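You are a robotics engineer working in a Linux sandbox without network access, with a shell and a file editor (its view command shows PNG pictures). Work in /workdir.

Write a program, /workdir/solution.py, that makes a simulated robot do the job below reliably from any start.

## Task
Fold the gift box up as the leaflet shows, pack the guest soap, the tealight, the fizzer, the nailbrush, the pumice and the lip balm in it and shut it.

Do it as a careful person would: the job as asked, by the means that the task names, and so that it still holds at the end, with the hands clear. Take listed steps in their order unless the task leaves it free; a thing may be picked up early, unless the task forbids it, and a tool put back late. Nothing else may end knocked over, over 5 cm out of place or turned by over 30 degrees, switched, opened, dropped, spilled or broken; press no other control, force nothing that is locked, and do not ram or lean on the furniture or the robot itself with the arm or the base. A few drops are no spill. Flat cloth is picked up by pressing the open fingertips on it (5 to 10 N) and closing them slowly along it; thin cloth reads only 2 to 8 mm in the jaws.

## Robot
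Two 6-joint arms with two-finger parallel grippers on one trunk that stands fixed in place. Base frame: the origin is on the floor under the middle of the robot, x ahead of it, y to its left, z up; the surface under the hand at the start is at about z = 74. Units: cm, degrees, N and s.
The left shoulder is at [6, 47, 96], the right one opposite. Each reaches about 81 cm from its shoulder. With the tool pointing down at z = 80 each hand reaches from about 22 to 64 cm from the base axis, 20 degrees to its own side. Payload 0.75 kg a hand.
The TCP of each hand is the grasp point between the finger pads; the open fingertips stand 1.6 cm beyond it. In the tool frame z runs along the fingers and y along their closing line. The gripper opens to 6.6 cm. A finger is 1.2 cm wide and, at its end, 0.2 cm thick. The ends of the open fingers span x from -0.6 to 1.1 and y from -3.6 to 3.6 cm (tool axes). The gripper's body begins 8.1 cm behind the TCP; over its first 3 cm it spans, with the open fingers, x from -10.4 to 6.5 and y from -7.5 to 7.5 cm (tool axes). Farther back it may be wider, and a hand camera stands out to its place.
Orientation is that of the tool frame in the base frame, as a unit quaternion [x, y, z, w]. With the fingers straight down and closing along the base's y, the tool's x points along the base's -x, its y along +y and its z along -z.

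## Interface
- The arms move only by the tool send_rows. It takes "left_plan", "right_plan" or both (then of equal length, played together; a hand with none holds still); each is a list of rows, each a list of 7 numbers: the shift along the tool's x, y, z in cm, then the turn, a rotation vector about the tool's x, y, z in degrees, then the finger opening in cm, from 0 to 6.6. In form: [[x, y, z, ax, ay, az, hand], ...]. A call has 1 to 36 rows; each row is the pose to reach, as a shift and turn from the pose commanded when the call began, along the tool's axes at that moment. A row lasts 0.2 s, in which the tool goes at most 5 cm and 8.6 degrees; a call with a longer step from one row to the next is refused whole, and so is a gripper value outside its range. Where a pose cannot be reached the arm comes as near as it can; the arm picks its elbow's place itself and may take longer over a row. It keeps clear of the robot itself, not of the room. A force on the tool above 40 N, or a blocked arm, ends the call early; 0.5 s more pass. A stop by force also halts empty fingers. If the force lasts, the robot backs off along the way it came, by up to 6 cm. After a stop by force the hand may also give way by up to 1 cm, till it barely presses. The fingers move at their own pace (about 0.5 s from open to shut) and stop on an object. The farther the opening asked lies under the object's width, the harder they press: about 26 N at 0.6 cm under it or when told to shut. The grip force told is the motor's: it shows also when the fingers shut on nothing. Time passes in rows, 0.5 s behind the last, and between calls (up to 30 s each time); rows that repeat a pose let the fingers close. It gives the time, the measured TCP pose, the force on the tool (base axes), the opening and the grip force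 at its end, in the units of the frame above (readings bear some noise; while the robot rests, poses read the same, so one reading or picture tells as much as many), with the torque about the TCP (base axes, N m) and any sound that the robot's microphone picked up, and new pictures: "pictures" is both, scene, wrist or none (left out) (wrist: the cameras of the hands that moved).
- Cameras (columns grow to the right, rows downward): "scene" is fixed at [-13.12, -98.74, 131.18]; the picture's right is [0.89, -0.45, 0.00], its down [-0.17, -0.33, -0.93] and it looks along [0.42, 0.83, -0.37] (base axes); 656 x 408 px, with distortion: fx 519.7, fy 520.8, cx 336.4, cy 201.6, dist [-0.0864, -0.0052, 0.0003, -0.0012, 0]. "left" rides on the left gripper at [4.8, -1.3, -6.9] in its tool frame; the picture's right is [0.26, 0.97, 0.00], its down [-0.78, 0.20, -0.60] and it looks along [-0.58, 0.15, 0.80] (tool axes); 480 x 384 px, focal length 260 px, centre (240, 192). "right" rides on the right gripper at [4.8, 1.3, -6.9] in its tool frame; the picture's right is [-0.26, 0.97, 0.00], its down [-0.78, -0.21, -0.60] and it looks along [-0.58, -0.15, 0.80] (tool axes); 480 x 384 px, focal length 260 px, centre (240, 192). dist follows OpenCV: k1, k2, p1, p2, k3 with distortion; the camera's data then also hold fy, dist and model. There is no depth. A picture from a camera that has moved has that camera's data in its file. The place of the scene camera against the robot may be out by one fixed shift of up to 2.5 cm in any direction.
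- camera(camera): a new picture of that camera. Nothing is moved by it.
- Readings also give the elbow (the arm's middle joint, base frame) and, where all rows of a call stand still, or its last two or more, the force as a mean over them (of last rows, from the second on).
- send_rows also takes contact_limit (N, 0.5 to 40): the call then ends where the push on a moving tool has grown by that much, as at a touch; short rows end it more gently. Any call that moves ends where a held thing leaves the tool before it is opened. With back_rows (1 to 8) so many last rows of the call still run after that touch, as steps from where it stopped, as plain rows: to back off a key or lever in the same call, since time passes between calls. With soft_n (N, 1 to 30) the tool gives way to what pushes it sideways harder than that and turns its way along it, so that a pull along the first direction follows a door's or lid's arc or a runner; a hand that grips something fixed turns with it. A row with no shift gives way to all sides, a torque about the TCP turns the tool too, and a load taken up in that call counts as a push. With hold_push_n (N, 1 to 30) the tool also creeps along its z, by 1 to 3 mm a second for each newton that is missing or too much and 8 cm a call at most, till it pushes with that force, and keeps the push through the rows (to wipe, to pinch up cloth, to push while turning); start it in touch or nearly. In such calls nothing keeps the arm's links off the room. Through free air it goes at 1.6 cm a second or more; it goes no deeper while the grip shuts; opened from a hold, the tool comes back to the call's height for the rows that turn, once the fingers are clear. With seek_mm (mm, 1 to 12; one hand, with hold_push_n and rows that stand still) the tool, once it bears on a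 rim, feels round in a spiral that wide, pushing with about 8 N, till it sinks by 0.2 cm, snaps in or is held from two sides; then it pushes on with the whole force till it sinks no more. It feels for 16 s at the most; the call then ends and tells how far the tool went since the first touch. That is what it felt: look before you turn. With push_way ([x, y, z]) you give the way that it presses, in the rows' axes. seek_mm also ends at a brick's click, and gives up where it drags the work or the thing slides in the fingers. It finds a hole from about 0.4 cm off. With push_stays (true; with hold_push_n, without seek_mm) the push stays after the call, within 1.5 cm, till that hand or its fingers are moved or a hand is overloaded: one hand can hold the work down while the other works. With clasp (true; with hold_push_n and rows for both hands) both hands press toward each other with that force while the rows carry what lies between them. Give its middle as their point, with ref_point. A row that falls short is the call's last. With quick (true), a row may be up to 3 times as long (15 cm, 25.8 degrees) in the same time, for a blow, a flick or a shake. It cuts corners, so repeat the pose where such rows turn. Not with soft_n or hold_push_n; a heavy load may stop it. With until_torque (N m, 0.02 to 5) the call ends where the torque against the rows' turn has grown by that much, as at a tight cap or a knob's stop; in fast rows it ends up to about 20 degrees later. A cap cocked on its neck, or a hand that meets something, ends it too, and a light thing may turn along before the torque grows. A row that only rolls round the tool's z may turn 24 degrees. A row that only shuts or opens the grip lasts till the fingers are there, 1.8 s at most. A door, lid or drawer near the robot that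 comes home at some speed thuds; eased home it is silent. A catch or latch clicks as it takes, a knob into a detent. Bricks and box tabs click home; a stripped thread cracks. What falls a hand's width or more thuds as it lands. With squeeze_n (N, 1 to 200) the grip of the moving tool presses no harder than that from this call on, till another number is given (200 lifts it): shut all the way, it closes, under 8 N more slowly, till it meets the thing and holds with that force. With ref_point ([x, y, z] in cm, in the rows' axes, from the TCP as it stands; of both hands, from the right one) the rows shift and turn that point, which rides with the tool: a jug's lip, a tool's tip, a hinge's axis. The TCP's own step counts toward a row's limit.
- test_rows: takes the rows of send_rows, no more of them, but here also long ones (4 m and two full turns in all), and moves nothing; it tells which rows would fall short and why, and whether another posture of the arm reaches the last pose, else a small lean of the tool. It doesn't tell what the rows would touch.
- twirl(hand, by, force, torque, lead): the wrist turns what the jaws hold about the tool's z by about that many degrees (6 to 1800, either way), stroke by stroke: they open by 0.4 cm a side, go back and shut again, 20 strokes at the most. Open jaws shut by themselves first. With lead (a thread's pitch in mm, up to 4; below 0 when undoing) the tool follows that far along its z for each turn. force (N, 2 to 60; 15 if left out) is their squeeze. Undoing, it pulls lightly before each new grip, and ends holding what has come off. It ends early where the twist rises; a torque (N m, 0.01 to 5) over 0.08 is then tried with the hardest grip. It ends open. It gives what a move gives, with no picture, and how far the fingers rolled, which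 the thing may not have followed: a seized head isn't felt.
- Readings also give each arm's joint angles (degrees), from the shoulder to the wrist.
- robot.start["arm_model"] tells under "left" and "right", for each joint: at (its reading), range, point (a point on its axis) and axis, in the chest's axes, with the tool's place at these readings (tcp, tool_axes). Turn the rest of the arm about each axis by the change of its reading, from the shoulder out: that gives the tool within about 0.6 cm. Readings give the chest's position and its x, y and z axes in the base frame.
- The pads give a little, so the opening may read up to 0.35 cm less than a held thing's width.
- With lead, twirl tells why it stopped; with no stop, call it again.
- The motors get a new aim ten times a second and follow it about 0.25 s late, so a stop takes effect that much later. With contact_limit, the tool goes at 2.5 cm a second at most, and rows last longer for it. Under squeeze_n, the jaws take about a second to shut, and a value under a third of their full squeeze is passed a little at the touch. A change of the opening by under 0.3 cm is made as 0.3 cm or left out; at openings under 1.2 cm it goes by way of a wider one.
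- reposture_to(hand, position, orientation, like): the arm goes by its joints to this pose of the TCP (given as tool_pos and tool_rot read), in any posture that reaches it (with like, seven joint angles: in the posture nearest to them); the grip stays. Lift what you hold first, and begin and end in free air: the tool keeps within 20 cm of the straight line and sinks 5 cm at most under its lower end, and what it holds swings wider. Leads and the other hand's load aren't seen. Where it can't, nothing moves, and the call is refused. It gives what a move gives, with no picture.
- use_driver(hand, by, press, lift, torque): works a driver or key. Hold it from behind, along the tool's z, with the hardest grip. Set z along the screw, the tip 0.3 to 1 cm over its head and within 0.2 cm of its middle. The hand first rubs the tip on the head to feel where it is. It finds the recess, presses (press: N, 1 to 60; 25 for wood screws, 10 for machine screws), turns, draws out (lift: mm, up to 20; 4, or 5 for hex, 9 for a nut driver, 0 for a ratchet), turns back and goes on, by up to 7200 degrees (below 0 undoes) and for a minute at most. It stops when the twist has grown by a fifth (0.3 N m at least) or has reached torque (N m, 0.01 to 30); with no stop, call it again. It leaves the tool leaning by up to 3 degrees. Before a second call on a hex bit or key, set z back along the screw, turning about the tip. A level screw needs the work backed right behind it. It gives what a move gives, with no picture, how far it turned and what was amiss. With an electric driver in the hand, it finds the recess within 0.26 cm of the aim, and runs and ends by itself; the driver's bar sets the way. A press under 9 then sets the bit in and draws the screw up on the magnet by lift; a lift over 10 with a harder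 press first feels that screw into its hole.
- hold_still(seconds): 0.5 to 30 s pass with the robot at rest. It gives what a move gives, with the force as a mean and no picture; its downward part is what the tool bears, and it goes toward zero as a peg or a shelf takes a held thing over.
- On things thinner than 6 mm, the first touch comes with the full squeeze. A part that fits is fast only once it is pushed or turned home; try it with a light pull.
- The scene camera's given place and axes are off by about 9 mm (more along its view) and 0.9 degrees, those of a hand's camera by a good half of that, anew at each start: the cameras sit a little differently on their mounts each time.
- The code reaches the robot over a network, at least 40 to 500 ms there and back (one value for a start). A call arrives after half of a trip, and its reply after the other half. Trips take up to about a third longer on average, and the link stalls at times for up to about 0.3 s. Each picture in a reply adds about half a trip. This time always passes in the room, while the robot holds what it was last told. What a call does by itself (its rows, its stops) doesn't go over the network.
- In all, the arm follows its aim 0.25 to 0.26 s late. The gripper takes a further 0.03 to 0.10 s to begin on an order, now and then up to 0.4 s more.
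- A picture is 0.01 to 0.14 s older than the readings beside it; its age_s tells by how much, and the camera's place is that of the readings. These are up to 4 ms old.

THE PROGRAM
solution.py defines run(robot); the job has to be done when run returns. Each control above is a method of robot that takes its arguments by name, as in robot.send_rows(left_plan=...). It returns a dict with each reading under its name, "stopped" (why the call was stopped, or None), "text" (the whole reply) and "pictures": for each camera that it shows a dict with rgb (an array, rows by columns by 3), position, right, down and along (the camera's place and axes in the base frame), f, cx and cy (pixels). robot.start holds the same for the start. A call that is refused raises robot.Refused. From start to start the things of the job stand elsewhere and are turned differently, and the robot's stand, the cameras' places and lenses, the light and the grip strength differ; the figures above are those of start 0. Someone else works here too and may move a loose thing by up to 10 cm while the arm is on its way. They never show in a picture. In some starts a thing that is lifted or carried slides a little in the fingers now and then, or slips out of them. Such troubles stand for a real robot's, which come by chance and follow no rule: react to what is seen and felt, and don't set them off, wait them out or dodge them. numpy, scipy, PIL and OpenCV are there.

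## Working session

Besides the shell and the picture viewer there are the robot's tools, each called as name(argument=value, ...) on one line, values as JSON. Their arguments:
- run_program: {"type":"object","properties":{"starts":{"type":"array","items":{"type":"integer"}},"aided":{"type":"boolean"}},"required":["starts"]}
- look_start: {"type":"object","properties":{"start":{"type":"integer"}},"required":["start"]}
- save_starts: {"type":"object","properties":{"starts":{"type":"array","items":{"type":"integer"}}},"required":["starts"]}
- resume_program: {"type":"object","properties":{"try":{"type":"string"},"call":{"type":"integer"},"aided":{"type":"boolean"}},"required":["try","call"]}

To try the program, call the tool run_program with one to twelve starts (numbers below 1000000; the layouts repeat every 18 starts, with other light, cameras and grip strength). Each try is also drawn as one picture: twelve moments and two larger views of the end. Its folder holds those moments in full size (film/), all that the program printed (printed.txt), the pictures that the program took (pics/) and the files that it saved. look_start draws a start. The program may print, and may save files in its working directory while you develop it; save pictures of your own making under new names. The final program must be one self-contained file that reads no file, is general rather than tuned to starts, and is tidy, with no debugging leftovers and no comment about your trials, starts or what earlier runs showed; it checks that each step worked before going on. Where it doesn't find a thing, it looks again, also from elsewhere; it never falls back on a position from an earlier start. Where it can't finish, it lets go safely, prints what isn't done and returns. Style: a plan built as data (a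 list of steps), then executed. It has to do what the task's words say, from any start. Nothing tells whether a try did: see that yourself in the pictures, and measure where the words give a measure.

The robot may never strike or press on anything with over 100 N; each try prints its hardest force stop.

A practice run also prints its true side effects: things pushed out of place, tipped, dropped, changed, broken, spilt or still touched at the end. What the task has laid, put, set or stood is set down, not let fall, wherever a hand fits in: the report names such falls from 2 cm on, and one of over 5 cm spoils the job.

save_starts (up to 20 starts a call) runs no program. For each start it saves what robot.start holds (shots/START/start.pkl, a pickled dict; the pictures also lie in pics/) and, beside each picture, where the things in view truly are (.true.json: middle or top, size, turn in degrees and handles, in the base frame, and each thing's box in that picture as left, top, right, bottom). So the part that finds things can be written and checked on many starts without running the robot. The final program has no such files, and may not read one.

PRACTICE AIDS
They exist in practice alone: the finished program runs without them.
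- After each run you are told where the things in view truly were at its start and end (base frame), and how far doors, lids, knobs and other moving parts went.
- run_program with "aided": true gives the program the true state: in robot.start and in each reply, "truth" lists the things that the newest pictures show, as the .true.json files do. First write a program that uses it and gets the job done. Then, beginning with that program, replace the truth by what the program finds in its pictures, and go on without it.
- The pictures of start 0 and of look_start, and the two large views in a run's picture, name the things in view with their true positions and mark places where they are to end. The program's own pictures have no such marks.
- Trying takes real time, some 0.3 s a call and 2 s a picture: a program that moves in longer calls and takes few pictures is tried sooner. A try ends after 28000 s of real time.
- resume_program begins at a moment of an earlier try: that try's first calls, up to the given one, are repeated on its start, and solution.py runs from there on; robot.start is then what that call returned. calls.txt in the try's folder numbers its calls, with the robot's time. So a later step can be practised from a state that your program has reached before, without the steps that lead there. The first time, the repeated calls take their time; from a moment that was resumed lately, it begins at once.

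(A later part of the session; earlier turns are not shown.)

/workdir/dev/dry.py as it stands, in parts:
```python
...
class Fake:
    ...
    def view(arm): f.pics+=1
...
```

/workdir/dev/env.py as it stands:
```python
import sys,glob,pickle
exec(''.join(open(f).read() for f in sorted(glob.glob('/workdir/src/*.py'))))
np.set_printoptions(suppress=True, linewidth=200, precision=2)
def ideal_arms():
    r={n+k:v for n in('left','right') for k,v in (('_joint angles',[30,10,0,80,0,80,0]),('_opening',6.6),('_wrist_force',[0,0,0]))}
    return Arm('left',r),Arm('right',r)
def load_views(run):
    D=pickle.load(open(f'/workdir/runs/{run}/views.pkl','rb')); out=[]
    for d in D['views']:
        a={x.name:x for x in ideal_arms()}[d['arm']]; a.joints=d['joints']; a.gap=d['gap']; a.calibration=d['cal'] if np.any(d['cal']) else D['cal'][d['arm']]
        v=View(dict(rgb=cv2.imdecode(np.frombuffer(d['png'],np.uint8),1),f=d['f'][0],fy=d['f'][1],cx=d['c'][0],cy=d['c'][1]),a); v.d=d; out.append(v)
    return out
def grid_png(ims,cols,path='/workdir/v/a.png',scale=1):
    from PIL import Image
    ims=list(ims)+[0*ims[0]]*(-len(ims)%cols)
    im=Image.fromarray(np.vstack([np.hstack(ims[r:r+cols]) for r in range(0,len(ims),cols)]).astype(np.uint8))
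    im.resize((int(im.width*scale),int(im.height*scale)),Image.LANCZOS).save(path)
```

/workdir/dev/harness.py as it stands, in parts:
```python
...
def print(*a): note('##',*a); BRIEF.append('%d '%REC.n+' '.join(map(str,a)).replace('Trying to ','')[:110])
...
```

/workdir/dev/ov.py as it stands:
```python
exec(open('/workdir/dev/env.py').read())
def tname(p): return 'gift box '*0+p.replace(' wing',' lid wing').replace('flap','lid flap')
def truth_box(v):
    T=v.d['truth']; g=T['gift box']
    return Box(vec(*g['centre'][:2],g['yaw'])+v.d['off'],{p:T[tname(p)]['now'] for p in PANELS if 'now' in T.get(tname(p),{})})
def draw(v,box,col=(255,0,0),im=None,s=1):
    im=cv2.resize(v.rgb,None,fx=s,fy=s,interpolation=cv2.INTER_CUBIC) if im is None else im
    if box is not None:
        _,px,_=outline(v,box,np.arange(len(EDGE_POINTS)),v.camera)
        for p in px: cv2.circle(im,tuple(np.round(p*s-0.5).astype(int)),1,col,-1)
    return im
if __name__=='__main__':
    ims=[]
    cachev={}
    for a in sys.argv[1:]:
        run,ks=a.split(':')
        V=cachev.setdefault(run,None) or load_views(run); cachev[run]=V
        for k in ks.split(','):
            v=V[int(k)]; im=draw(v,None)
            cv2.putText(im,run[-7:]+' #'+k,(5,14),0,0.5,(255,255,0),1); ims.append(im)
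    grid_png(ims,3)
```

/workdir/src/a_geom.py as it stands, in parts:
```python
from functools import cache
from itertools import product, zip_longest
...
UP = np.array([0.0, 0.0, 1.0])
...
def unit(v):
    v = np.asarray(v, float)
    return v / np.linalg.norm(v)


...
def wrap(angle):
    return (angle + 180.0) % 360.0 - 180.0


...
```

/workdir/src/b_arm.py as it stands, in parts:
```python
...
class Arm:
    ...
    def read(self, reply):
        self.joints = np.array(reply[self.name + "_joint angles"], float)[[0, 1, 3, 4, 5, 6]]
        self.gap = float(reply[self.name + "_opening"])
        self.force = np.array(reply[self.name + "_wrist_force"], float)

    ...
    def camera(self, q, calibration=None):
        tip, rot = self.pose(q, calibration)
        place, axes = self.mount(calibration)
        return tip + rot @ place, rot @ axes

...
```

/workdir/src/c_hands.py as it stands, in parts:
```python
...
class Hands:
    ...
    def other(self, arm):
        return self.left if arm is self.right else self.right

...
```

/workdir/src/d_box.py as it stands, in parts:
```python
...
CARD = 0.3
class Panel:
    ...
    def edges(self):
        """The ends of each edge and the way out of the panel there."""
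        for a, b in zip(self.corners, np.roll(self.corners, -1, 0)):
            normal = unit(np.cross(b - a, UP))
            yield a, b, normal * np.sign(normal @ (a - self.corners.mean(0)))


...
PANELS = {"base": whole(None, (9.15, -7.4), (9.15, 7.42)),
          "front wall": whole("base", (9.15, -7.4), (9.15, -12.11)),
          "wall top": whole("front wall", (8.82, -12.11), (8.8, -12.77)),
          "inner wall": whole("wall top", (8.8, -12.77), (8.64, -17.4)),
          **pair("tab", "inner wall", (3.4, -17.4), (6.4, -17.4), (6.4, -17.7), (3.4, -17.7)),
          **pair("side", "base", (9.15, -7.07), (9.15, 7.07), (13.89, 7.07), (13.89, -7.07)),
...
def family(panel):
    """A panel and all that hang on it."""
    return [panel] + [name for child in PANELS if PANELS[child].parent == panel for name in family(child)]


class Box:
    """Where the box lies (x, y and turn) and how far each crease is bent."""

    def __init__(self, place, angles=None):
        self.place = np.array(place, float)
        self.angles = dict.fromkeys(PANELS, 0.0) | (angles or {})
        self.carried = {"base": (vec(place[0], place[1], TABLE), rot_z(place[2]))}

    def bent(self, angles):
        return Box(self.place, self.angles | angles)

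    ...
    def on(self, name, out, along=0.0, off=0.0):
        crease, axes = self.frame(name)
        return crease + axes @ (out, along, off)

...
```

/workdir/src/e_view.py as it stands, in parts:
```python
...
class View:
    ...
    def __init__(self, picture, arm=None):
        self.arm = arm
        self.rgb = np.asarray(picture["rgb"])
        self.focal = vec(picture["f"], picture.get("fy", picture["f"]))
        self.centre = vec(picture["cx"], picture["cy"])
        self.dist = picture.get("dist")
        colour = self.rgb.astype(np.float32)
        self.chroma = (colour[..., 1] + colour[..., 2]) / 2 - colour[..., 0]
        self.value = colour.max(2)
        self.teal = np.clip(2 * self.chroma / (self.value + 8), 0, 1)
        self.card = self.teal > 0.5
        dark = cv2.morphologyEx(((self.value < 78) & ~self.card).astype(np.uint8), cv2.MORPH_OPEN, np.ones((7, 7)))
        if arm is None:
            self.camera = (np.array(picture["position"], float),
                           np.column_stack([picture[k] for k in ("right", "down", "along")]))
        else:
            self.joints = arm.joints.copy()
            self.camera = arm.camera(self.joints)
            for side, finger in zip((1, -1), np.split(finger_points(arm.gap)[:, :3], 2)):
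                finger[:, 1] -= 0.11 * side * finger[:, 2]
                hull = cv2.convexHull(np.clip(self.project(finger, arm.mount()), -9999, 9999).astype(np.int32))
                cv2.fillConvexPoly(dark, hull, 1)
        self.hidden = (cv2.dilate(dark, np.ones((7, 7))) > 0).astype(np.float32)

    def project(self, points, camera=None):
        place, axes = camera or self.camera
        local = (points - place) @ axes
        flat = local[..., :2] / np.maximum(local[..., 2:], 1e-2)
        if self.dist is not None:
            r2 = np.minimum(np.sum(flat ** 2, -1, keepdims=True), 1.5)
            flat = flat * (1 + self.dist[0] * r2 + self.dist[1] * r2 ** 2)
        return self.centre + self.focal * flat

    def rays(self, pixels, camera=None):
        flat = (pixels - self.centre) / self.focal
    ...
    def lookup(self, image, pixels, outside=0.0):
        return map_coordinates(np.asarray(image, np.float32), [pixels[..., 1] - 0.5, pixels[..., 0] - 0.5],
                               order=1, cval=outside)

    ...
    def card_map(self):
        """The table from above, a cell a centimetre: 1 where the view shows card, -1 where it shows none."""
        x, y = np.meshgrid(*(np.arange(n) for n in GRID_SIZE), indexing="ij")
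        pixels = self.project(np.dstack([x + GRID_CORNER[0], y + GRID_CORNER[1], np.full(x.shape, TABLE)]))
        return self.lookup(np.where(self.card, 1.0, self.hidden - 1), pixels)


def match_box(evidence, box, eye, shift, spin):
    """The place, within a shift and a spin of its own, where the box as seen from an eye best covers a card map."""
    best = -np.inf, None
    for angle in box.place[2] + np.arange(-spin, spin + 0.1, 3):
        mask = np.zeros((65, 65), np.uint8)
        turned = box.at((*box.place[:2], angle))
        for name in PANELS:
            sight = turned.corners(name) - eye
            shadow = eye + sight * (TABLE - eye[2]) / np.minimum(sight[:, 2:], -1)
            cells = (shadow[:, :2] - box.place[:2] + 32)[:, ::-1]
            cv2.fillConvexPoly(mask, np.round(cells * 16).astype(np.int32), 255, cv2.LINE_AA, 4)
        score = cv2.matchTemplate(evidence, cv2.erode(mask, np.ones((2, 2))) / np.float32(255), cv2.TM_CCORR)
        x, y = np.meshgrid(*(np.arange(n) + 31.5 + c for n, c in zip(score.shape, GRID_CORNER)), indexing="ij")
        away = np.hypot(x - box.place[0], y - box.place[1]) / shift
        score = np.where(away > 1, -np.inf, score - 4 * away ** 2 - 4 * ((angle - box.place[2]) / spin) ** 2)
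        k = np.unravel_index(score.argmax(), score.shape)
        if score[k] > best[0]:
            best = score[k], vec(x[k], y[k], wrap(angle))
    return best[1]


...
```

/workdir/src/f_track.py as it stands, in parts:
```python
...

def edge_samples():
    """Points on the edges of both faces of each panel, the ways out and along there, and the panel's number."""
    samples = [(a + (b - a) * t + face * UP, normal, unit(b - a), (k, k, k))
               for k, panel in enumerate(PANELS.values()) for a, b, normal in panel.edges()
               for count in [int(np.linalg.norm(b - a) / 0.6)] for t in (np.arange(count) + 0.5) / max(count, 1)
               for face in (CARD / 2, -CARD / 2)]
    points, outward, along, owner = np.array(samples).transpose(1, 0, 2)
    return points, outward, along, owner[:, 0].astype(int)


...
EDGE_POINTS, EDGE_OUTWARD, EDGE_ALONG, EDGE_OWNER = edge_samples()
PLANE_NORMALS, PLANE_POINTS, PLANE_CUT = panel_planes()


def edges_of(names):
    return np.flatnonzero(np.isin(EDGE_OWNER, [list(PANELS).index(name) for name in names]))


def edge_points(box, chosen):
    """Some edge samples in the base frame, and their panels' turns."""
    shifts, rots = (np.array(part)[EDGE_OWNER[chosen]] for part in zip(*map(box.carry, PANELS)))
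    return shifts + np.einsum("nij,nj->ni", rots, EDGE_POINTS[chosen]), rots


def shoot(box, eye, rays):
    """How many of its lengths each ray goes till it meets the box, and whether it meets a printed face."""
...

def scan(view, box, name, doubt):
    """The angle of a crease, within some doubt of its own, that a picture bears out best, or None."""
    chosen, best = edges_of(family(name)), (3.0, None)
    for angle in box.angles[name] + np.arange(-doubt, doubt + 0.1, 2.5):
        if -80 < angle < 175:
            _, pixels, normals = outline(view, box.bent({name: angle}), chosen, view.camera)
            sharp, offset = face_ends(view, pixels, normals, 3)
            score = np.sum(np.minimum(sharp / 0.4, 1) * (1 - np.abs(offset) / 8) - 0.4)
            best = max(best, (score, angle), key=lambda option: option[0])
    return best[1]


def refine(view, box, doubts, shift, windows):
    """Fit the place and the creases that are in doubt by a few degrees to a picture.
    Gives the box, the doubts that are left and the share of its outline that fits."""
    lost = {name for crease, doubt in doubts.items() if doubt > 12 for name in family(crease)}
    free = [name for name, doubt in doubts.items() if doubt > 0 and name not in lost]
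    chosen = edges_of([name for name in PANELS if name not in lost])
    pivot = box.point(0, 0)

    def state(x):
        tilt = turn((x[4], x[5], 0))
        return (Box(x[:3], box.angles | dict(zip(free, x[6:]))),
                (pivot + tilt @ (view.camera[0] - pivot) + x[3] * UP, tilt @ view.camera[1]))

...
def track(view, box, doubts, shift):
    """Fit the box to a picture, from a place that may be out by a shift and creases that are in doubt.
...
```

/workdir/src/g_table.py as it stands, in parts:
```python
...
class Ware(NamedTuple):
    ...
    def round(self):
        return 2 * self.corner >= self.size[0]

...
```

View /workdir/v/a.png

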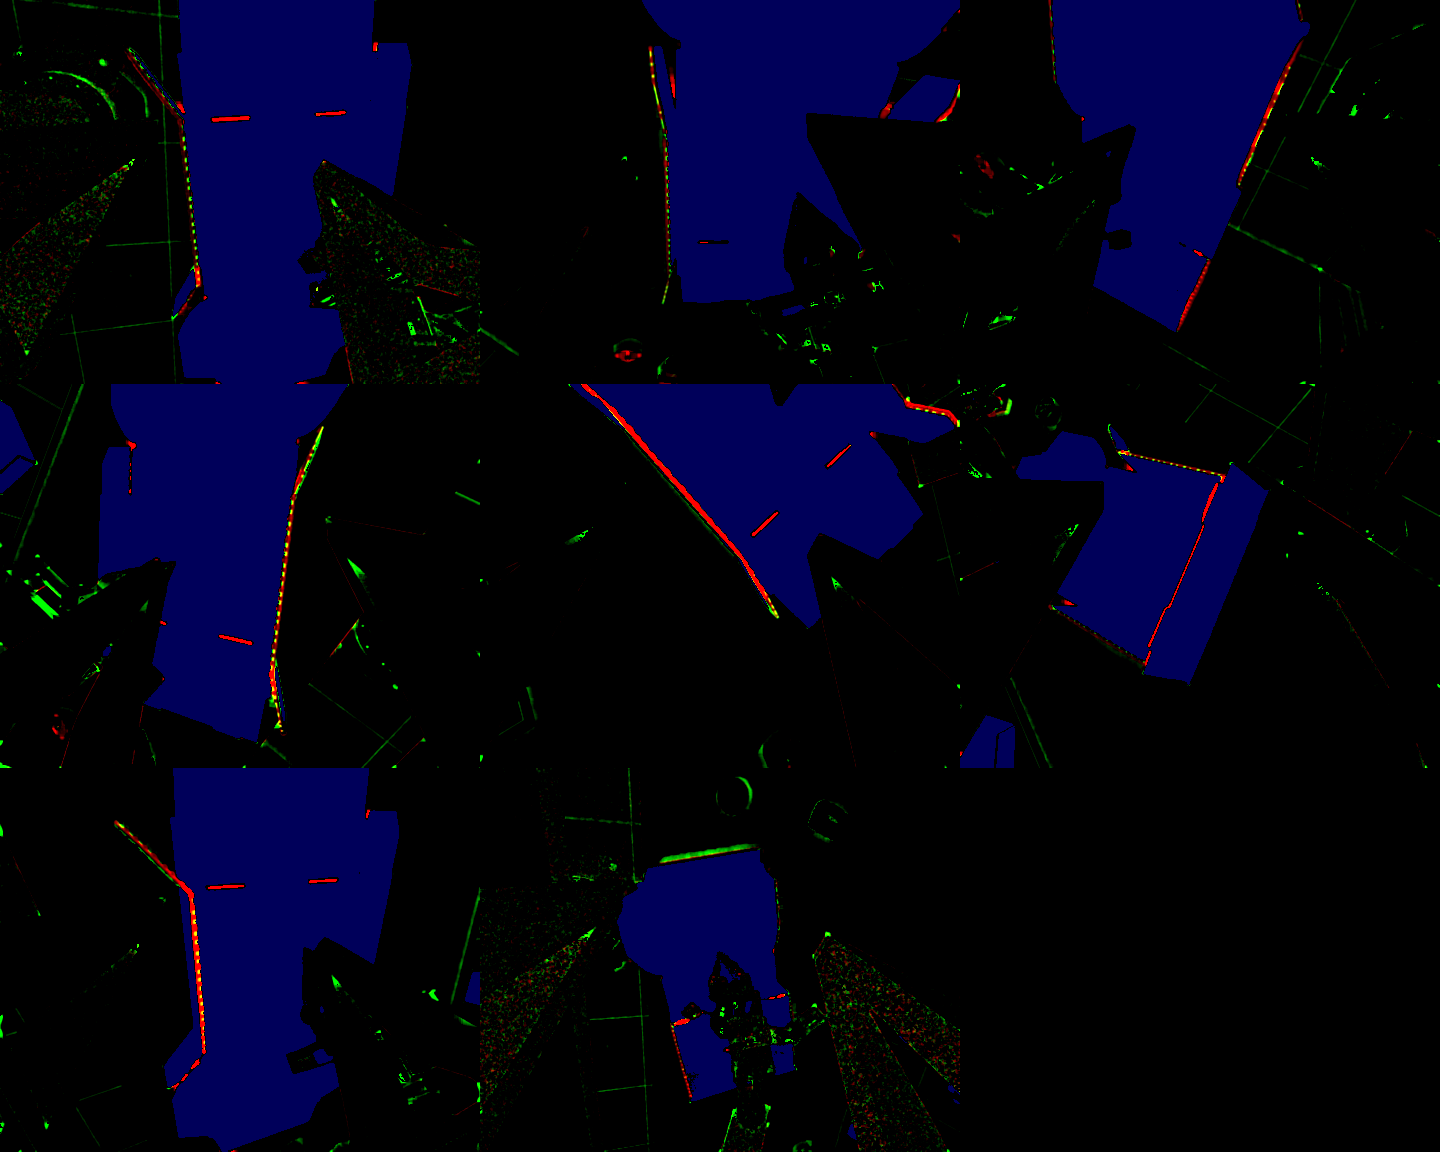

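```bash
cd /workdir; cp -r src src_055; python - <<'E'
import re
p='/workdir/src/f_track.py'; s=open(p).read()
a=s.index('def edge_samples'); b=s.index('def edges_of')
s=s[:a]+'''def is_cut(name, a, b):
    """Whether a panel's edge between two corners is a cut and no crease."""
    creases = [other.crease for other in PANELS.values() if other.parent == name] + [PANELS[name].crease]
    return not any(np.linalg.norm(np.cross(c - a, unit(b - a))) < 0.01 and np.linalg.norm(c - (a + b) / 2) < 1
                   for c in creases)


def edge_samples():
    """Points on the edges of both faces of each panel, the ways out and along there, the panel's number, and
    whether the edge is a cut."""
    samples = [(a + (b - a) * t + face * UP, normal, unit(b - a), (k, is_cut(name, a, b), 0))
               for k, (name, panel) in enumerate(PANELS.items()) for a, b, normal in panel.edges()
               for count in [int(np.linalg.norm(b - a) / 0.6)] for t in (np.arange(count) + 0.5) / max(count, 1)
               for face in (CARD / 2, -CARD / 2)]
    points, outward, along, kind = np.array(samples).transpose(1, 0, 2)
    return points, outward, along, kind[:, 0].astype(int), kind[:, 1] > 0


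def panel_planes():
    """Nine planes round each panel: their normals, a point on each, and whether it is a cut edge."""
    planes = []
    for name, panel in PANELS.items():
        own = [(normal, a, is_cut(name, a, b)) for a, b, normal in panel.edges()]
        own += [(face * UP, panel.crease + face * UP * CARD / 2, False) for face in (1, -1)]
        planes.append(own + own[-1:] * (9 - len(own)))
    return [np.array([[plane[k] for plane in own] for own in planes]) for k in range(3)]


EDGE_POINTS, EDGE_OUTWARD, EDGE_ALONG, EDGE_OWNER, EDGE_CUT = edge_samples()
PLANE_NORMALS, PLANE_POINTS, PLANE_CUT = panel_planes()


'''+s[b:]
a=s.index('def scan'); b=s.index('def refine')
s=s[:a]+'''def agreement(view, box, shown, moving):
    """How well a picture bears out the area that some panels cover and the cut edges of the moving ones, in pixels."""
    mask = np.zeros(view.card.shape, np.uint8)
    for name in shown:
        corners = np.clip(view.project(box.corners(name)) - 0.5, -2000, 2000)
        cv2.fillConvexPoly(mask, np.round(corners * 8).astype(np.int32), 1, cv2.LINE_8, 3)
    chosen = edges_of(moving)[::2]
    chosen = chosen[EDGE_CUT[chosen]]
    points, rots = edge_points(box, chosen)
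    points, sight = points - rots[:, :, 2] * CARD / 2, view.camera[0] - points
    facing = np.einsum("nij,nj,ni->n", rots, EDGE_OUTWARD[chosen], sight) / np.linalg.norm(sight, axis=1) ** 3
    areas = 0.6 * CARD * view.focal[0] ** 2 * np.maximum(facing, 0)
    areas *= shoot(box, view.camera[0], points - view.camera[0])[0] > 0.995
    return np.sum(view.evidence[mask > 0]) + areas @ view.lookup(view.cuts, view.project(points))


def scan(view, box, doubts, chain):
    """The angles of the creases of a chain that a picture bears out best, each within its doubt, if no others come near."""
    lost = {name for crease, doubt in doubts.items() if doubt > 12 and crease not in chain for name in family(crease)}
    shown = [name for name in PANELS if name not in lost]
    moving = [name for name in family(chain[0]) if name not in lost]
    if not moving:
        return {}

    def score(angles):
        return agreement(view, box.bent(dict(zip(chain, angles))), shown, moving)

    step = (2.5, 7, 14)[len(chain) - 1]
    ranges = [(max(box.angles[name] - doubts[name], -60 if "ear" in name else 0),
               min(box.angles[name] + doubts[name], 125)) for name in chain]
    grid = np.array(list(product(*(np.arange(low, high + 0.1, step) for low, high in ranges))))
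    scores = np.array([score(angles) for angles in grid])
    best = grid[scores.argmax()]
    while step > 1.3:
        step /= 2
        best = max((best + step * np.array(way) for way in product((0, -1, 1), repeat=len(chain))), key=score)
    rivals = scores[np.abs(np.cumsum(grid - best, 1)[:, [0, -1]]).max(1) > 12]
    return dict(zip(chain, best)) if score(best) > rivals.max(initial=-np.inf) + 30 else {}


'''+s[b:]
a=s.index('    for name in PANELS:\n        if doubts[name] > 12'); 
s=s[:a]+'''    for chain in CHAINS:
        chain = [name for name in chain if doubts[name] > 12]
        angles = scan(view, box, doubts, chain) if chain else {}
        box, doubts = box.bent(angles), doubts | dict.fromkeys(angles, 4.5)
    return refine(view, box, doubts, shift, (8, 5, 3, 3))
'''
s=s.replace('''PLANE_NORMALS, PLANE_POINTS, PLANE_CUT = panel_planes()
''','''PLANE_NORMALS, PLANE_POINTS, PLANE_CUT = panel_planes()
CHAINS = [("front wall", "wall top", "inner wall"), ("back wall", "lid"),
          *((name,) for name in PANELS if name.endswith(("side", "ear", "wing", "flap")))]
''')
open(p,'w').write(s)
p='/workdir/src/e_view.py'; s=open(p).read()
s=s.replace('''        self.hidden = (cv2.dilate(dark, np.ones((7, 7))) > 0).astype(np.float32)
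''','''        self.hidden = (cv2.dilate(dark, np.ones((7, 7))) > 0).astype(np.float32)
        self.evidence = np.where(self.card, np.float32(1), self.hidden - 1)

    @cached_property
    def cuts(self):
        """How much each pixel speaks for a cut edge of card, which shows as a thin brown line with dark flutes."""
        red, _, blue = np.log(cv2.GaussianBlur(self.rgb.astype(np.float32), (0, 0), 0.6) + 10).transpose(2, 0, 1)
        brown = cv2.morphologyEx(red - blue, cv2.MORPH_TOPHAT, np.ones((7, 7))) / 0.3 - 0.3
        fluted = cv2.morphologyEx(red, cv2.MORPH_BLACKHAT, np.ones((7, 7))) / 0.5 - 0.3
        line = np.clip(np.maximum(brown, 0) + np.maximum(fluted, 0), 0, 1) * (red - blue > 0.05)
        return (5 * cv2.GaussianBlur(line, (0, 0), 1) - 0.5 - self.teal) * (1 - self.hidden)
''')
s=s.replace("return self.lookup(np.where(self.card, 1.0, self.hidden - 1), pixels)","return self.lookup(self.evidence, pixels)")
open(p,'w').write(s)
p='/workdir/src/a_geom.py'; s=open(p).read()
s=s.replace("from functools import cache","from functools import cache, cached_property")
open(p,'w').write(s)
E
cat > dev/trk.py <<'E'
exec(open('/workdir/dev/ov.py').read().split("if __name__")[0])
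import time
ab=lambda k:''.join(w[0] for w in k.split()).upper() if ' ' in k else k
ALL='all' in sys.argv
for run in [a for a in sys.argv[1:] if a!='all']:
    V=load_views(run)
    for k,v in enumerate(V):
        if 'prior' not in v.d: continue
        place,ang,doubts=v.d['prior']
        if max(doubts.values())<=4.9 and not ALL: continue
        t=time.time(); box,d,share=track(v,Box(place,ang),doubts,0.7); tb=truth_box(v)
        fresh=lambda p: tname(p) in v.d['fresh']
        print(run[-7:],k,'%.2f'%share,wrap(box.place-tb.place).round(1),' '.join('%s=%.0f~%.0f/%.0f%s%s'%(ab(p),box.angles[p],d[p],tb.angles[p],'' if fresh(p) else '?','!!' if abs(box.angles[p]-tb.angles[p])>6 and d[p]<5 and fresh(p) else '') for p in PANELS if doubts[p]>4.9),'%.1fs'%(time.time()-t))
E
python dev/trk.py 055_start1 055_start2 055_start4 055_start11
```

```text
_start1 22 0.67 [-0.   0.1 -0.6] LS=11~3/12 0.1s
_start1 23 0.69 [ 0.   0.2 -0.4] LS=85~1/84 LFE=-23~1/0? LBE=-25~3/-23 0.2s
_start1 24 0.86 [0.1 0.3 0.3] LS=78~1/78 LFE=-20~1/0? LBE=-24~1/-23 0.2s
_start1 25 0.73 [0.1 0.2 0.2] LS=77~1/78 LFE=-21~1/0? LBE=-24~2/-23? 0.2s
_start1 28 0.84 [0.1 0.1 0.3] LS=91~1/93 LFE=-38~1/-21? LBE=-41~4/-40 0.2s
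_start1 31 0.89 [-0.2  0.  -0.4] RS=10~2/11 0.1s
_start1 32 0.85 [-0.1 -0.2 -0.4] RS=84~1/84 RFE=-17~1/-17 RBE=-16~2/0? 0.2s
_start1 33 0.91 [-0.1 -0.2 -0.4] RS=90~1/89 RFE=-33~1/-33 RBE=-32~1/0? 0.2s
_start1 34 0.84 [0.  0.2 0.5] RBE=-27~3/-33 0.1s
_start1 35 0.90 [-0.1  0.   0.3] RS=89~1/90 RFE=82~1/84 0.1s
_start1 38 0.77 [ 0.  -0.  -0.5] LS=92~1/91 LFE=85~1/86 0.1s
_start1 40 0.82 [-0.2  0.  -0.5] FW=4~2/3 0.1s
_start1 42 0.86 [-0.1  0.1 -0.4] FW=88~1/89 WT=92~5/87 IW=87~5/92 0.1s
_start1 45 0.89 [-0.1 -0.1 -0.4] RS=90~2/92 RBE=90~1/-33? 0.1s
_start1 47 0.81 [ 0.  -0.1 -0.3] LS=92~2/92 LBE=91~1/-40? 0.2s
_start1 49 0.87 [ 0.1  0.2 -0.1] RW=10~4/12 0.1s
_start1 50 0.86 [ 0.   0.1 -0.3] RW=93~1/92 0.1s
_start1 54 0.91 [0.1 0.  0.1] flap=12~4/13 0.1s
_start1 55 0.93 [-0.   0.  -0.1] flap=61~2/62 0.2s
_start1 58 0.91 [0.2 0.2 0. ] LW=6~3/8 0.1s
_start1 59 0.91 [ 0.   0.1 -0.5] LW=25~2/26 0.2s
_start1 60 0.94 [ 0.2  0.  -0.2] LW=90~1/89 0.2s
_start1 63 0.92 [-0.   0.  -0.5] BW=21~2/-0? lid=2~3/0? 0.2s
_start1 65 0.55 [-0.  -0.1 -0.7] BW=34~2/-0? lid=10~3/0? 0.2s
_start1 80 0.98 [-0.1 -0.  -0.2] BW=89~3/88 lid=92~3/95 flap=86~6/51? 0.2s
_start2 21 0.75 [0.  0.2 0.3] RS=-1~2/0 0.1s
_start2 22 0.75 [-0.   0.2  0.1] RS=7~3/10 0.1s
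_start2 23 0.87 [0.3 0.  0. ] RS=82~1/84 RFE=-22~1/-22 RBE=-19~1/0? 0.2s
_start2 24 0.78 [-0.   0.1  0.2] RS=92~1/94 RFE=-41~4/-42 RBE=-40~2/0? 0.2s
_start2 27 0.81 [-0.2  0.1 -0.1] LS=10~3/11 0.1s
_start2 29 0.80 [-0.1 -0.2 -0.1] LS=85~1/84 LFE=-12~2/0? LBE=-13~1/-13 0.2s
_start2 30 0.87 [-0.1 -0.3 -0.1] LFE=-13~1/0? 0.1s
_start4 22 0.60 [ 0.  -0.1  0.6] RS=11~3/11 0.1s
_start4 23 0.81 [-0.1  0.2  0.5] RS=86~1/85 RFE=-33~1/-33 RBE=-34~1/0? 0.1s
_start4 24 0.81 [-0.1  0.   0.3] RBE=-31~4/-33 0.1s
_start4 26 0.75 [-0.1  0.1  0.6] LS=2~3/2 0.1s
_start4 27 0.77 [-0.1 -0.   0.4] LS=27~3/29 0.1s
_start4 29 0.88 [-0.2 -0.2  0.4] LS=84~1/83 LFE=-10~4/0? LBE=-12~1/-11 0.2s
_start4 30 0.89 [-0.2 -0.1  0.5] LS=88~1/88 LFE=-21~1/0? LBE=-20~45/-11? 0.2s
_start4 33 0.76 [-0.1 -0.1  0.2] LS=89~2/88 LFE=81~1/83 0.1s
_start4 35 0.88 [-0.   0.   0.2] RS=83~1/86 RFE=88~2/89 0.1s
_start4 37 0.95 [0.1 0.  0.1] FW=-0~2/0 0.1s
_start4 38 0.78 [ 0.1 -0.1  0.2] FW=10~1/8? 0.1s
_start4 40 0.75 [-0.1  0.1  0.7] FW=90~2/90 WT=28~4/80!! IW=63~4/99!! 0.8s
_start4 42 0.69 [-0.1 -0.   0. ] LS=92~2/91 LBE=86~2/-22? 0.1s
_start4 44 0.81 [-0.1 -0.2  0.3] RS=92~2/89 RBE=93~1/-33? 0.1s
_start4 47 0.81 [-0.1 -0.1  0.6] LW=-3~3/0 0.1s
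_start4 48 0.84 [-0.2 -0.2  0.6] LW=-3~3/0 0.1s
_start4 49 0.82 [-0.2 -0.1  0.1] LW=-2~3/0 0.1s
_start4 50 0.82 [-0.2 -0.2  0.1] LW=-3~3/0 0.1s
_start4 51 0.85 [-0.3 -0.1  1. ] LW=3~3/6 0.1s
_start4 52 0.93 [-0.3 -0.2  0.2] LW=17~2/17 0.1s
_start4 53 0.81 [-0.4 -0.1 -0.1] LW=93~1/93 0.2s
_start4 56 1.00 [-0.3 -0.  -0.1] flap=0~4/4 0.1s
_start4 57 0.79 [-0.3  0.1 -0.1] flap=20~3/18 0.1s
_start4 58 0.77 [-0.2  0.2 -0.1] flap=69~2/66 0.1s
_start4 61 0.90 [-0.3 -0.   0. ] RW=7~2/8 0.1s
_start4 62 0.62 [-0.1 -0.  -0.3] RW=91~1/89 0.2s
_start4 65 0.86 [ 0.   0.1 -0. ] BW=20~3/-0? lid=0~4/0? 0.1s
_start4 66 0.80 [-0.   0.1  0.1] lid=1~3/0? 0.2s
_start4 68 0.64 [-0.3  0.1  0.3] BW=36~2/-0? lid=9~3/0? 0.2s
start11 21 0.74 [-0.   0.  -0.3] RS=-1~2/0 0.0s
start11 22 0.78 [0.1 0.  0.3] RS=7~3/11 0.1s
start11 23 0.74 [ 0.2 -0.1  0.3] RS=81~1/80 RFE=-14~2/0? RBE=-16~4/0? 0.2s
start11 24 0.84 [ 0.2 -0.1  0.3] RS=90~1/92 RFE=-39~2/0? RBE=-42~1/0? 0.2s
start11 25 0.70 [-0.1  0.3  0.3] RFE=-20~45/-42 RBE=-20~45/-42 0.1s
start11 26 0.84 [0.1 0.1 0.3] LS=10~2/12 0.1s
start11 27 0.86 [0.  0.1 0.3] LS=83~2/82 LFE=-10~3/-10 LBE=-8~3/0? 0.2s
start11 28 0.86 [-0.1  0.   0.1] LS=88~1/89 LFE=-34~4/-10? LBE=-33~1/-33 0.2s
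start11 29 0.78 [-0.1 -0.1  0.1] LFE=-33~4/-10? 0.1s
start11 30 0.81 [-0.1  0.1  0.4] LFE=-34~2/-10? 0.1s
start11 32 0.82 [-0.1  0.1 -0.2] LS=88~1/89 LFE=78~1/79 0.1s
start11 35 0.75 [0.2 0.1 0.1] RS=93~1/92 RFE=89~1/89 0.1s
start11 37 0.75 [-0.   0.1  0.3] FW=4~1/4? 0.1s
start11 40 0.89 [-0.1  0.1  0.1] FW=56~2/52 WT=-2~4/50!! IW=69~3/19!! 0.8s
```

```bash
cd /workdir; python - <<'E'
p='/workdir/src/f_track.py'; s=open(p).read()
a=s.index('def scan'); b=s.index('def refine')
s=s[:a]+'''def scan(view, box, doubts, states):
    """Of some states of a few creases, the one within their doubts that a picture bears out best by far, or none."""
    creases = list(states[0])
    lost = {name for crease, doubt in doubts.items() if doubt > 12 and crease not in creases for name in family(crease)}
    shown = [name for name in PANELS if name not in lost]
    moving = [name for name in family(creases[0]) if name not in lost]
    states = [state for state in states if all(abs(state[name] - box.angles[name]) <= doubts[name] + 2 for name in creases)]
    if not (moving and states):
        return {}
    boxes = [box.bent(state) for state in states]
    scores = np.array([agreement(view, bent, shown, moving) for bent in boxes])
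    ends = np.array([[bent.on(name, PANELS[name].length) for name in creases] for bent in boxes])
    rivals = np.linalg.norm(ends - ends[scores.argmax()], axis=-1).max(1) > 1.1 * len(creases)
    return states[scores.argmax()] if scores.max() > scores[rivals].max(initial=-np.inf) + 30 else {}


'''+s[b:]
a=s.index('    for chain in CHAINS:'); b=s.index('    return refine(view, box, doubts, shift, (8')
s=s[:a]+'''    for states in STATES:
        if max(doubts[name] for name in states[0]) > 12:
            angles = scan(view, box, doubts, states)
            box, doubts = box.bent(angles), doubts | dict.fromkeys(angles, 4.5)
'''+s[b:]
a=s.index('CHAINS = ['); b=s.index('def edges_of')
s=s[:a]+'''STATES = [[rolled(wall, fold) for wall in range(0, 91, 5) for fold in range(0, 181, 10)],
          [{"back wall": wall, "lid": lid} for wall in range(0, 91, 3) for lid in range(-4, 97, 4)],
          *([{name: angle} for angle in range(-60 if "ear" in name else 0, 125, 2)]
            for name in PANELS if name.endswith(("side", "ear", "wing", "flap")))]


'''+s[b:]
open(p,'w').write(s)
p='/workdir/src/d_box.py'; s=open(p).read()
s=s.replace('''class Box:
''','''def rolled(wall, fold):
    """The angles of the front's three creases, when its inner half is folded so far over."""
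    top = min(max(fold / 2, fold - 14), 90)
    return {"front wall": wall, "wall top": top, "inner wall": fold - top}


class Box:
''')
open(p,'w').write(s)
E
python dev/trk.py 055_start1 055_start2 055_start4 055_start11 | grep -E '!!|FW|BW|~45|~90|~100'; python dev/ov.py 055_start4:40,68,94 055_start1:42,63,65
```

```text
_start1 34 0.84 [0.  0.2 0.5] RBE=-27~3/-33!! 0.1s
_start1 40 0.82 [-0.2  0.  -0.5] FW=4~2/3 0.1s
_start1 42 0.86 [-0.1  0.1 -0.4] FW=88~1/89 WT=92~5/87 IW=87~5/92 0.1s
_start1 63 0.92 [-0.   0.  -0.5] BW=19~2/-0? lid=4~2/0? 0.2s
_start1 65 0.68 [-0.  -0.  -0.6] BW=44~2/-0? lid=-3~2/0? 0.3s
_start1 80 0.98 [-0.1 -0.  -0.2] BW=89~3/88 lid=92~3/95 flap=86~6/51? 0.1s
_start4 30 0.89 [-0.2 -0.1  0.5] LS=88~1/88 LFE=-21~1/0? LBE=-20~45/-11? 0.2s
_start4 37 0.95 [0.1 0.  0.1] FW=-0~2/0 0.1s
_start4 38 0.78 [ 0.1 -0.1  0.2] FW=10~1/8? 0.1s
_start4 40 0.80 [-0.   0.2  0.5] FW=60~70/90 WT=60~70/80 IW=60~70/99 0.4s
_start4 65 0.87 [0.  0.1 0.1] BW=13~3/-0? lid=8~3/0? 0.2s
_start4 68 0.63 [-0.3  0.1  0.3] BW=36~2/-0? lid=9~3/0? 0.3s
start11 25 0.70 [-0.1  0.3  0.3] RFE=-20~45/-42 RBE=-20~45/-42 0.1s
start11 37 0.75 [-0.   0.1  0.3] FW=4~1/4? 0.1s
start11 40 0.92 [-0.1  0.2  0.2] FW=55~2/52 WT=47~3/50 IW=15~4/19 0.4s
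```

View /workdir/v/a.png

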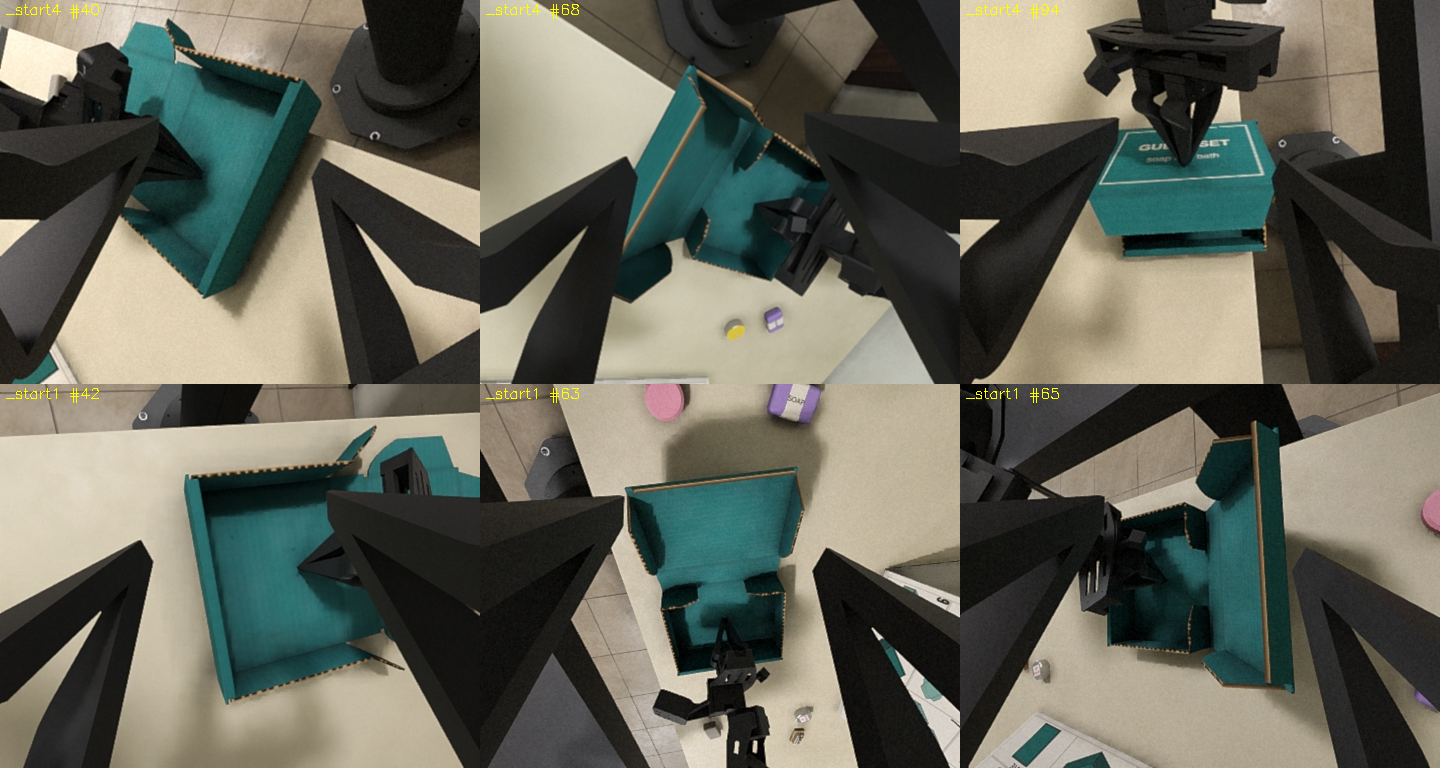

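```bash
cd /workdir; python - <<'E'
p='/workdir/src/f_track.py'; s=open(p).read()
s=s.replace("STATES = [[rolled(wall, fold) for wall in range(0, 91, 5) for fold in range(0, 181, 10)],","STATES = [[rolled(wall, fold) for wall in range(0, 71, 5) for fold in range(0, 131, 10)] + [rolled(89, 179)],")
open(p,'w').write(s)
E
python dev/trk.py 055_start4 055_start11 | grep -E ' 40 '; sed 's/np.float64//g' runs/055_start4/log.txt | awk '$1>=201 && $1<=226 || $1>=248 && $1<=258 || $1>=60 && $1<=69 || $1>=126 && $1<=135' | cut -c1-120; sed 's/np.float64//g' runs/055_start11/log.txt | awk '$1>=23 && $1<=34 || $1>=63 && $1<=68 || $1>=128 && $1<=133' | cut -c1-120
```

```text
_start4 40 0.74 [-0.1  0.   0.6] FW=88~3/90 WT=90~4/80!! IW=89~4/99!! 0.3s
start11 40 0.92 [-0.1  0.2  0.2] FW=55~2/52 WT=47~3/50 IW=15~4/19 0.3s
60 165 glance r #25 [(0.78)]  err [0.1 0.2 0.5] | RS=85
60 165 prepared right q [ 30.  46.  76.  45.  39. -73.] hold [48. 56. 77. 49. 34. 76.]
61 168    miss [-0.03 -0.    0.15] F [ 9. 13. 13.]
62 172    miss [ 0.2  -0.35 -0.03] F [-6.  6. -4.]
63 177    miss [ 4.85 -2.43 -0.39] F [-10. -13.  -6.]
64 180 glance r #26 [(0.75)] LS=2~3 err [-0.1  0.1  0.6] | LS=3
65 184    miss [ 0.06  0.16 -0.04] F [ 9. 14. 16.]
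66 188    miss [ 0.01 -0.25  0.09] F [-8.  5. -4.]
67 193    miss [ 1.96 -1.23  0.08] F [-12.  -8.  -6.]
68 196 glance r #27 [(0.77)] LS=27~3 err [-0.1 -0.   0.4] | LS=29
69 200 glance r* #28 [(0.9)]  err [-0.1 -0.3  0.7] | 
126 343 glance l #36 [(0.95)]  err [ 0.2 -0.   0.3] | 
126 343 prepared left q [40. 33. 90. -0. 51. 38.] hold [ 51.  48.  83.  -6.  33. 126.]
127 345    miss [ 0.1  -0.16  0.25] F [ 4. -2. 16.]
128 349    miss [ 0.37 -0.09  0.03] F [  4. -14.  -3.]
129 356    miss [1.32 2.03 0.5 ] F [ 1.  0. -7.]
130 359 glance l #37 [(0.95)] FW=-0~2 err [0.1 0.  0.1] | IW=-1 WT=4
131 362    miss [ 0.36 -0.21  0.  ] F [ 6. -3. 13.]
132 365    miss [0.54 0.   0.03] F [  7. -14.  -2.]
133 372    miss [0.85 1.34 0.31] F [-0. -4. -7.]
135 378 glance l* #38 [(0.78)] FW=10~2 LBE=-24~2 err [ 0.1 -0.1  0.2] | 
201 553 glance r #46 [(0.8)]  err [-0.  -0.1  0.5] | 
201 553 prepared right q [  23.   39.   93.   61.   44. -102.] hold [  61.   57.   71.   -2.   29. -141.]
202 556    miss [0.13 0.11 0.13] F [13. 10. 15.]
203 559    miss [ 0.09 -0.31  0.06] F [-9.  1. -3.]
204 564    miss [ 3.23 -2.16 -0.41] F [-10.  -7.  -6.]
205 567 glance r #47 [(0.81)] LW=-3~3 err [-0.1 -0.1  0.6] | 
206 570    miss [0.05 0.1  0.04] F [12. 10. 15.]
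207 573    miss [ 0.19 -0.33 -0.03] F [-10.   2.  -4.]
208 578    miss [ 2.91 -2.03 -0.32] F [-10.  -7.  -8.]
209 581 glance r #48 [(0.84)] LW=-3~3 err [-0.2 -0.2  0.6] | 
210 584    miss [0.21 0.09 0.05] F [ 6.  6. 14.]
211 588    miss [ 0.13 -0.33  0.02] F [-10.   2.  -4.]
212 592    miss [ 3.68 -2.46 -0.61] F [-10.  -7.  -7.]
213 595 glance r #49 [(0.82)] LW=-2~3 err [-0.2 -0.1  0.1] | RS=89
214 598    miss [ 0.    0.13 -0.04] F [ 6.  7. 11.]
215 602    miss [ 0.1  -0.18 -0.01] F [-5.  5. -2.]
216 607    miss [ 2.99 -1.88 -0.39] F [-10.  -6.  -6.]
217 610 glance r #50 [(0.82)] LW=-3~3 err [-0.2 -0.2  0.1] | 
218 613    miss [ 0.22  0.07 -0.02] F [11.  9. 15.]
219 616    miss [ 0.16 -0.36 -0.02] F [-6.  7. -3.]
220 621    miss [ 4.34 -2.85 -0.61] F [-7. -7. -7.]
221 624 glance r #51 [(0.85)] LW=3~3 err [-0.3 -0.1  1. ] | LLW=6
222 627    miss [ 0.16  0.23 -0.03] F [11.  7. 16.]
223 630    miss [ 0.09 -0.44  0.18] F [-5.  3. -1.]
224 635    miss [ 0.33 -0.33  0.12] F [-16.  -4.  -7.]
226 641 glance r* #52 [(0.93)] LW=17~2 err [-0.3 -0.2  0.2] | LLW=17
248 694 glance r #55 [(1.0)]  err [-0.2 -0.1 -0.2] | 
248 694 prepared right q [31. 37. 88. 18. 74. 30.] hold [ 57.  58.  69.   2.  30. 132.]
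249 696    miss [0.25 0.21 0.12] F [ 3.  2. 14.]
250 699    miss [ 0.42 -0.02  0.01] F [-2.  8. -6.]
251 704    miss [ 0.89 -1.53  0.65] F [ 1.  1. -6.]
252 706 glance r #56 [(1.0)] flap=0~4 err [-0.3 -0.  -0.1] | LF=4
253 709    miss [0.32 0.17 0.01] F [-4. -2. 11.]
254 712    miss [ 0.55 -0.05  0.14] F [ 4. 12. -3.]
255 717    miss [ 0.52 -0.36  0.34] F [ 0.  9. -5.]
257 723 glance r* #57 [(0.79)] flap=20~3 err [-0.3  0.1 -0.1] | LF=18
23 63 glance r #20 [(0.75)]  err [-0.1  0.5 -0.2] | 
23 63 prepared right q [  48.   30.  105.   50.   41. -109.] hold [42. 55. 79. 45. 38. 67.]
24 66    miss [-0.09  0.06  0.34] F [10.  9. 19.]
25 69    miss [-1.84  1.35  0.48] F [ 1. -0. -6.]
26 74    miss [-1.79  1.41  0.8 ] F [ 2. -1. -6.]
28 79 glance r* #21 [(0.74)] RS=-1~2 err [-0.   0.  -0.3] | 
30 83    miss [0.29 0.09 0.01] F [ 5.  4. 15.]
31 86    miss [-0.18  0.58  0.05] F [ 8. -0. -4.]
32 91    miss [-0.1   0.6  -0.01] F [11.  3. -5.]
34 97 glance r* #22 [(0.78)] RS=7~3 err [0.1 0.  0.3] | RS=11
63 151 glance l #25 [(0.7)] RFE=-20~45 RBE=-20~45 err [-0.1  0.3  0.3] | RBE=-42 RFE=-42 BAD RFE -20/-42 RBE -20/-42
63 151 prepared left q [ 38.  47.  71.  28.  39. 125.] hold [  46.   48.   92.   59.   31. -115.]
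64 154    miss [-0.04 -0.12  0.32] F [  5. -10.  17.]
65 158    miss [0.   0.13 0.01] F [-7. -8. -3.]
66 163    miss [-0.06  0.11 -0.05] F [-17.   7.  -6.]
68 169 glance l* #26 [(0.84)] LS=10~2 err [0.1 0.1 0.3] | LS=12
128 302 glance l #36 [(0.95)]  err [0.1 0.2 0.2] | 
128 302 prepared left q [42. 32. 92.  2. 57. 42.] hold [ 51.  49.  82.  -5.  34. 129.]
129 305    miss [ 0.24 -0.24  0.26] F [ 6. -8. 19.]
130 308    miss [0.64 0.09 0.02] F [  1. -10.  -4.]
131 315    miss [0.55 0.4  0.24] F [-1. -7. -6.]
133 320 glance l* #37 [(0.75)] FW=4~2 err [-0.   0.1  0.3] | IW=-1 LS=88
```

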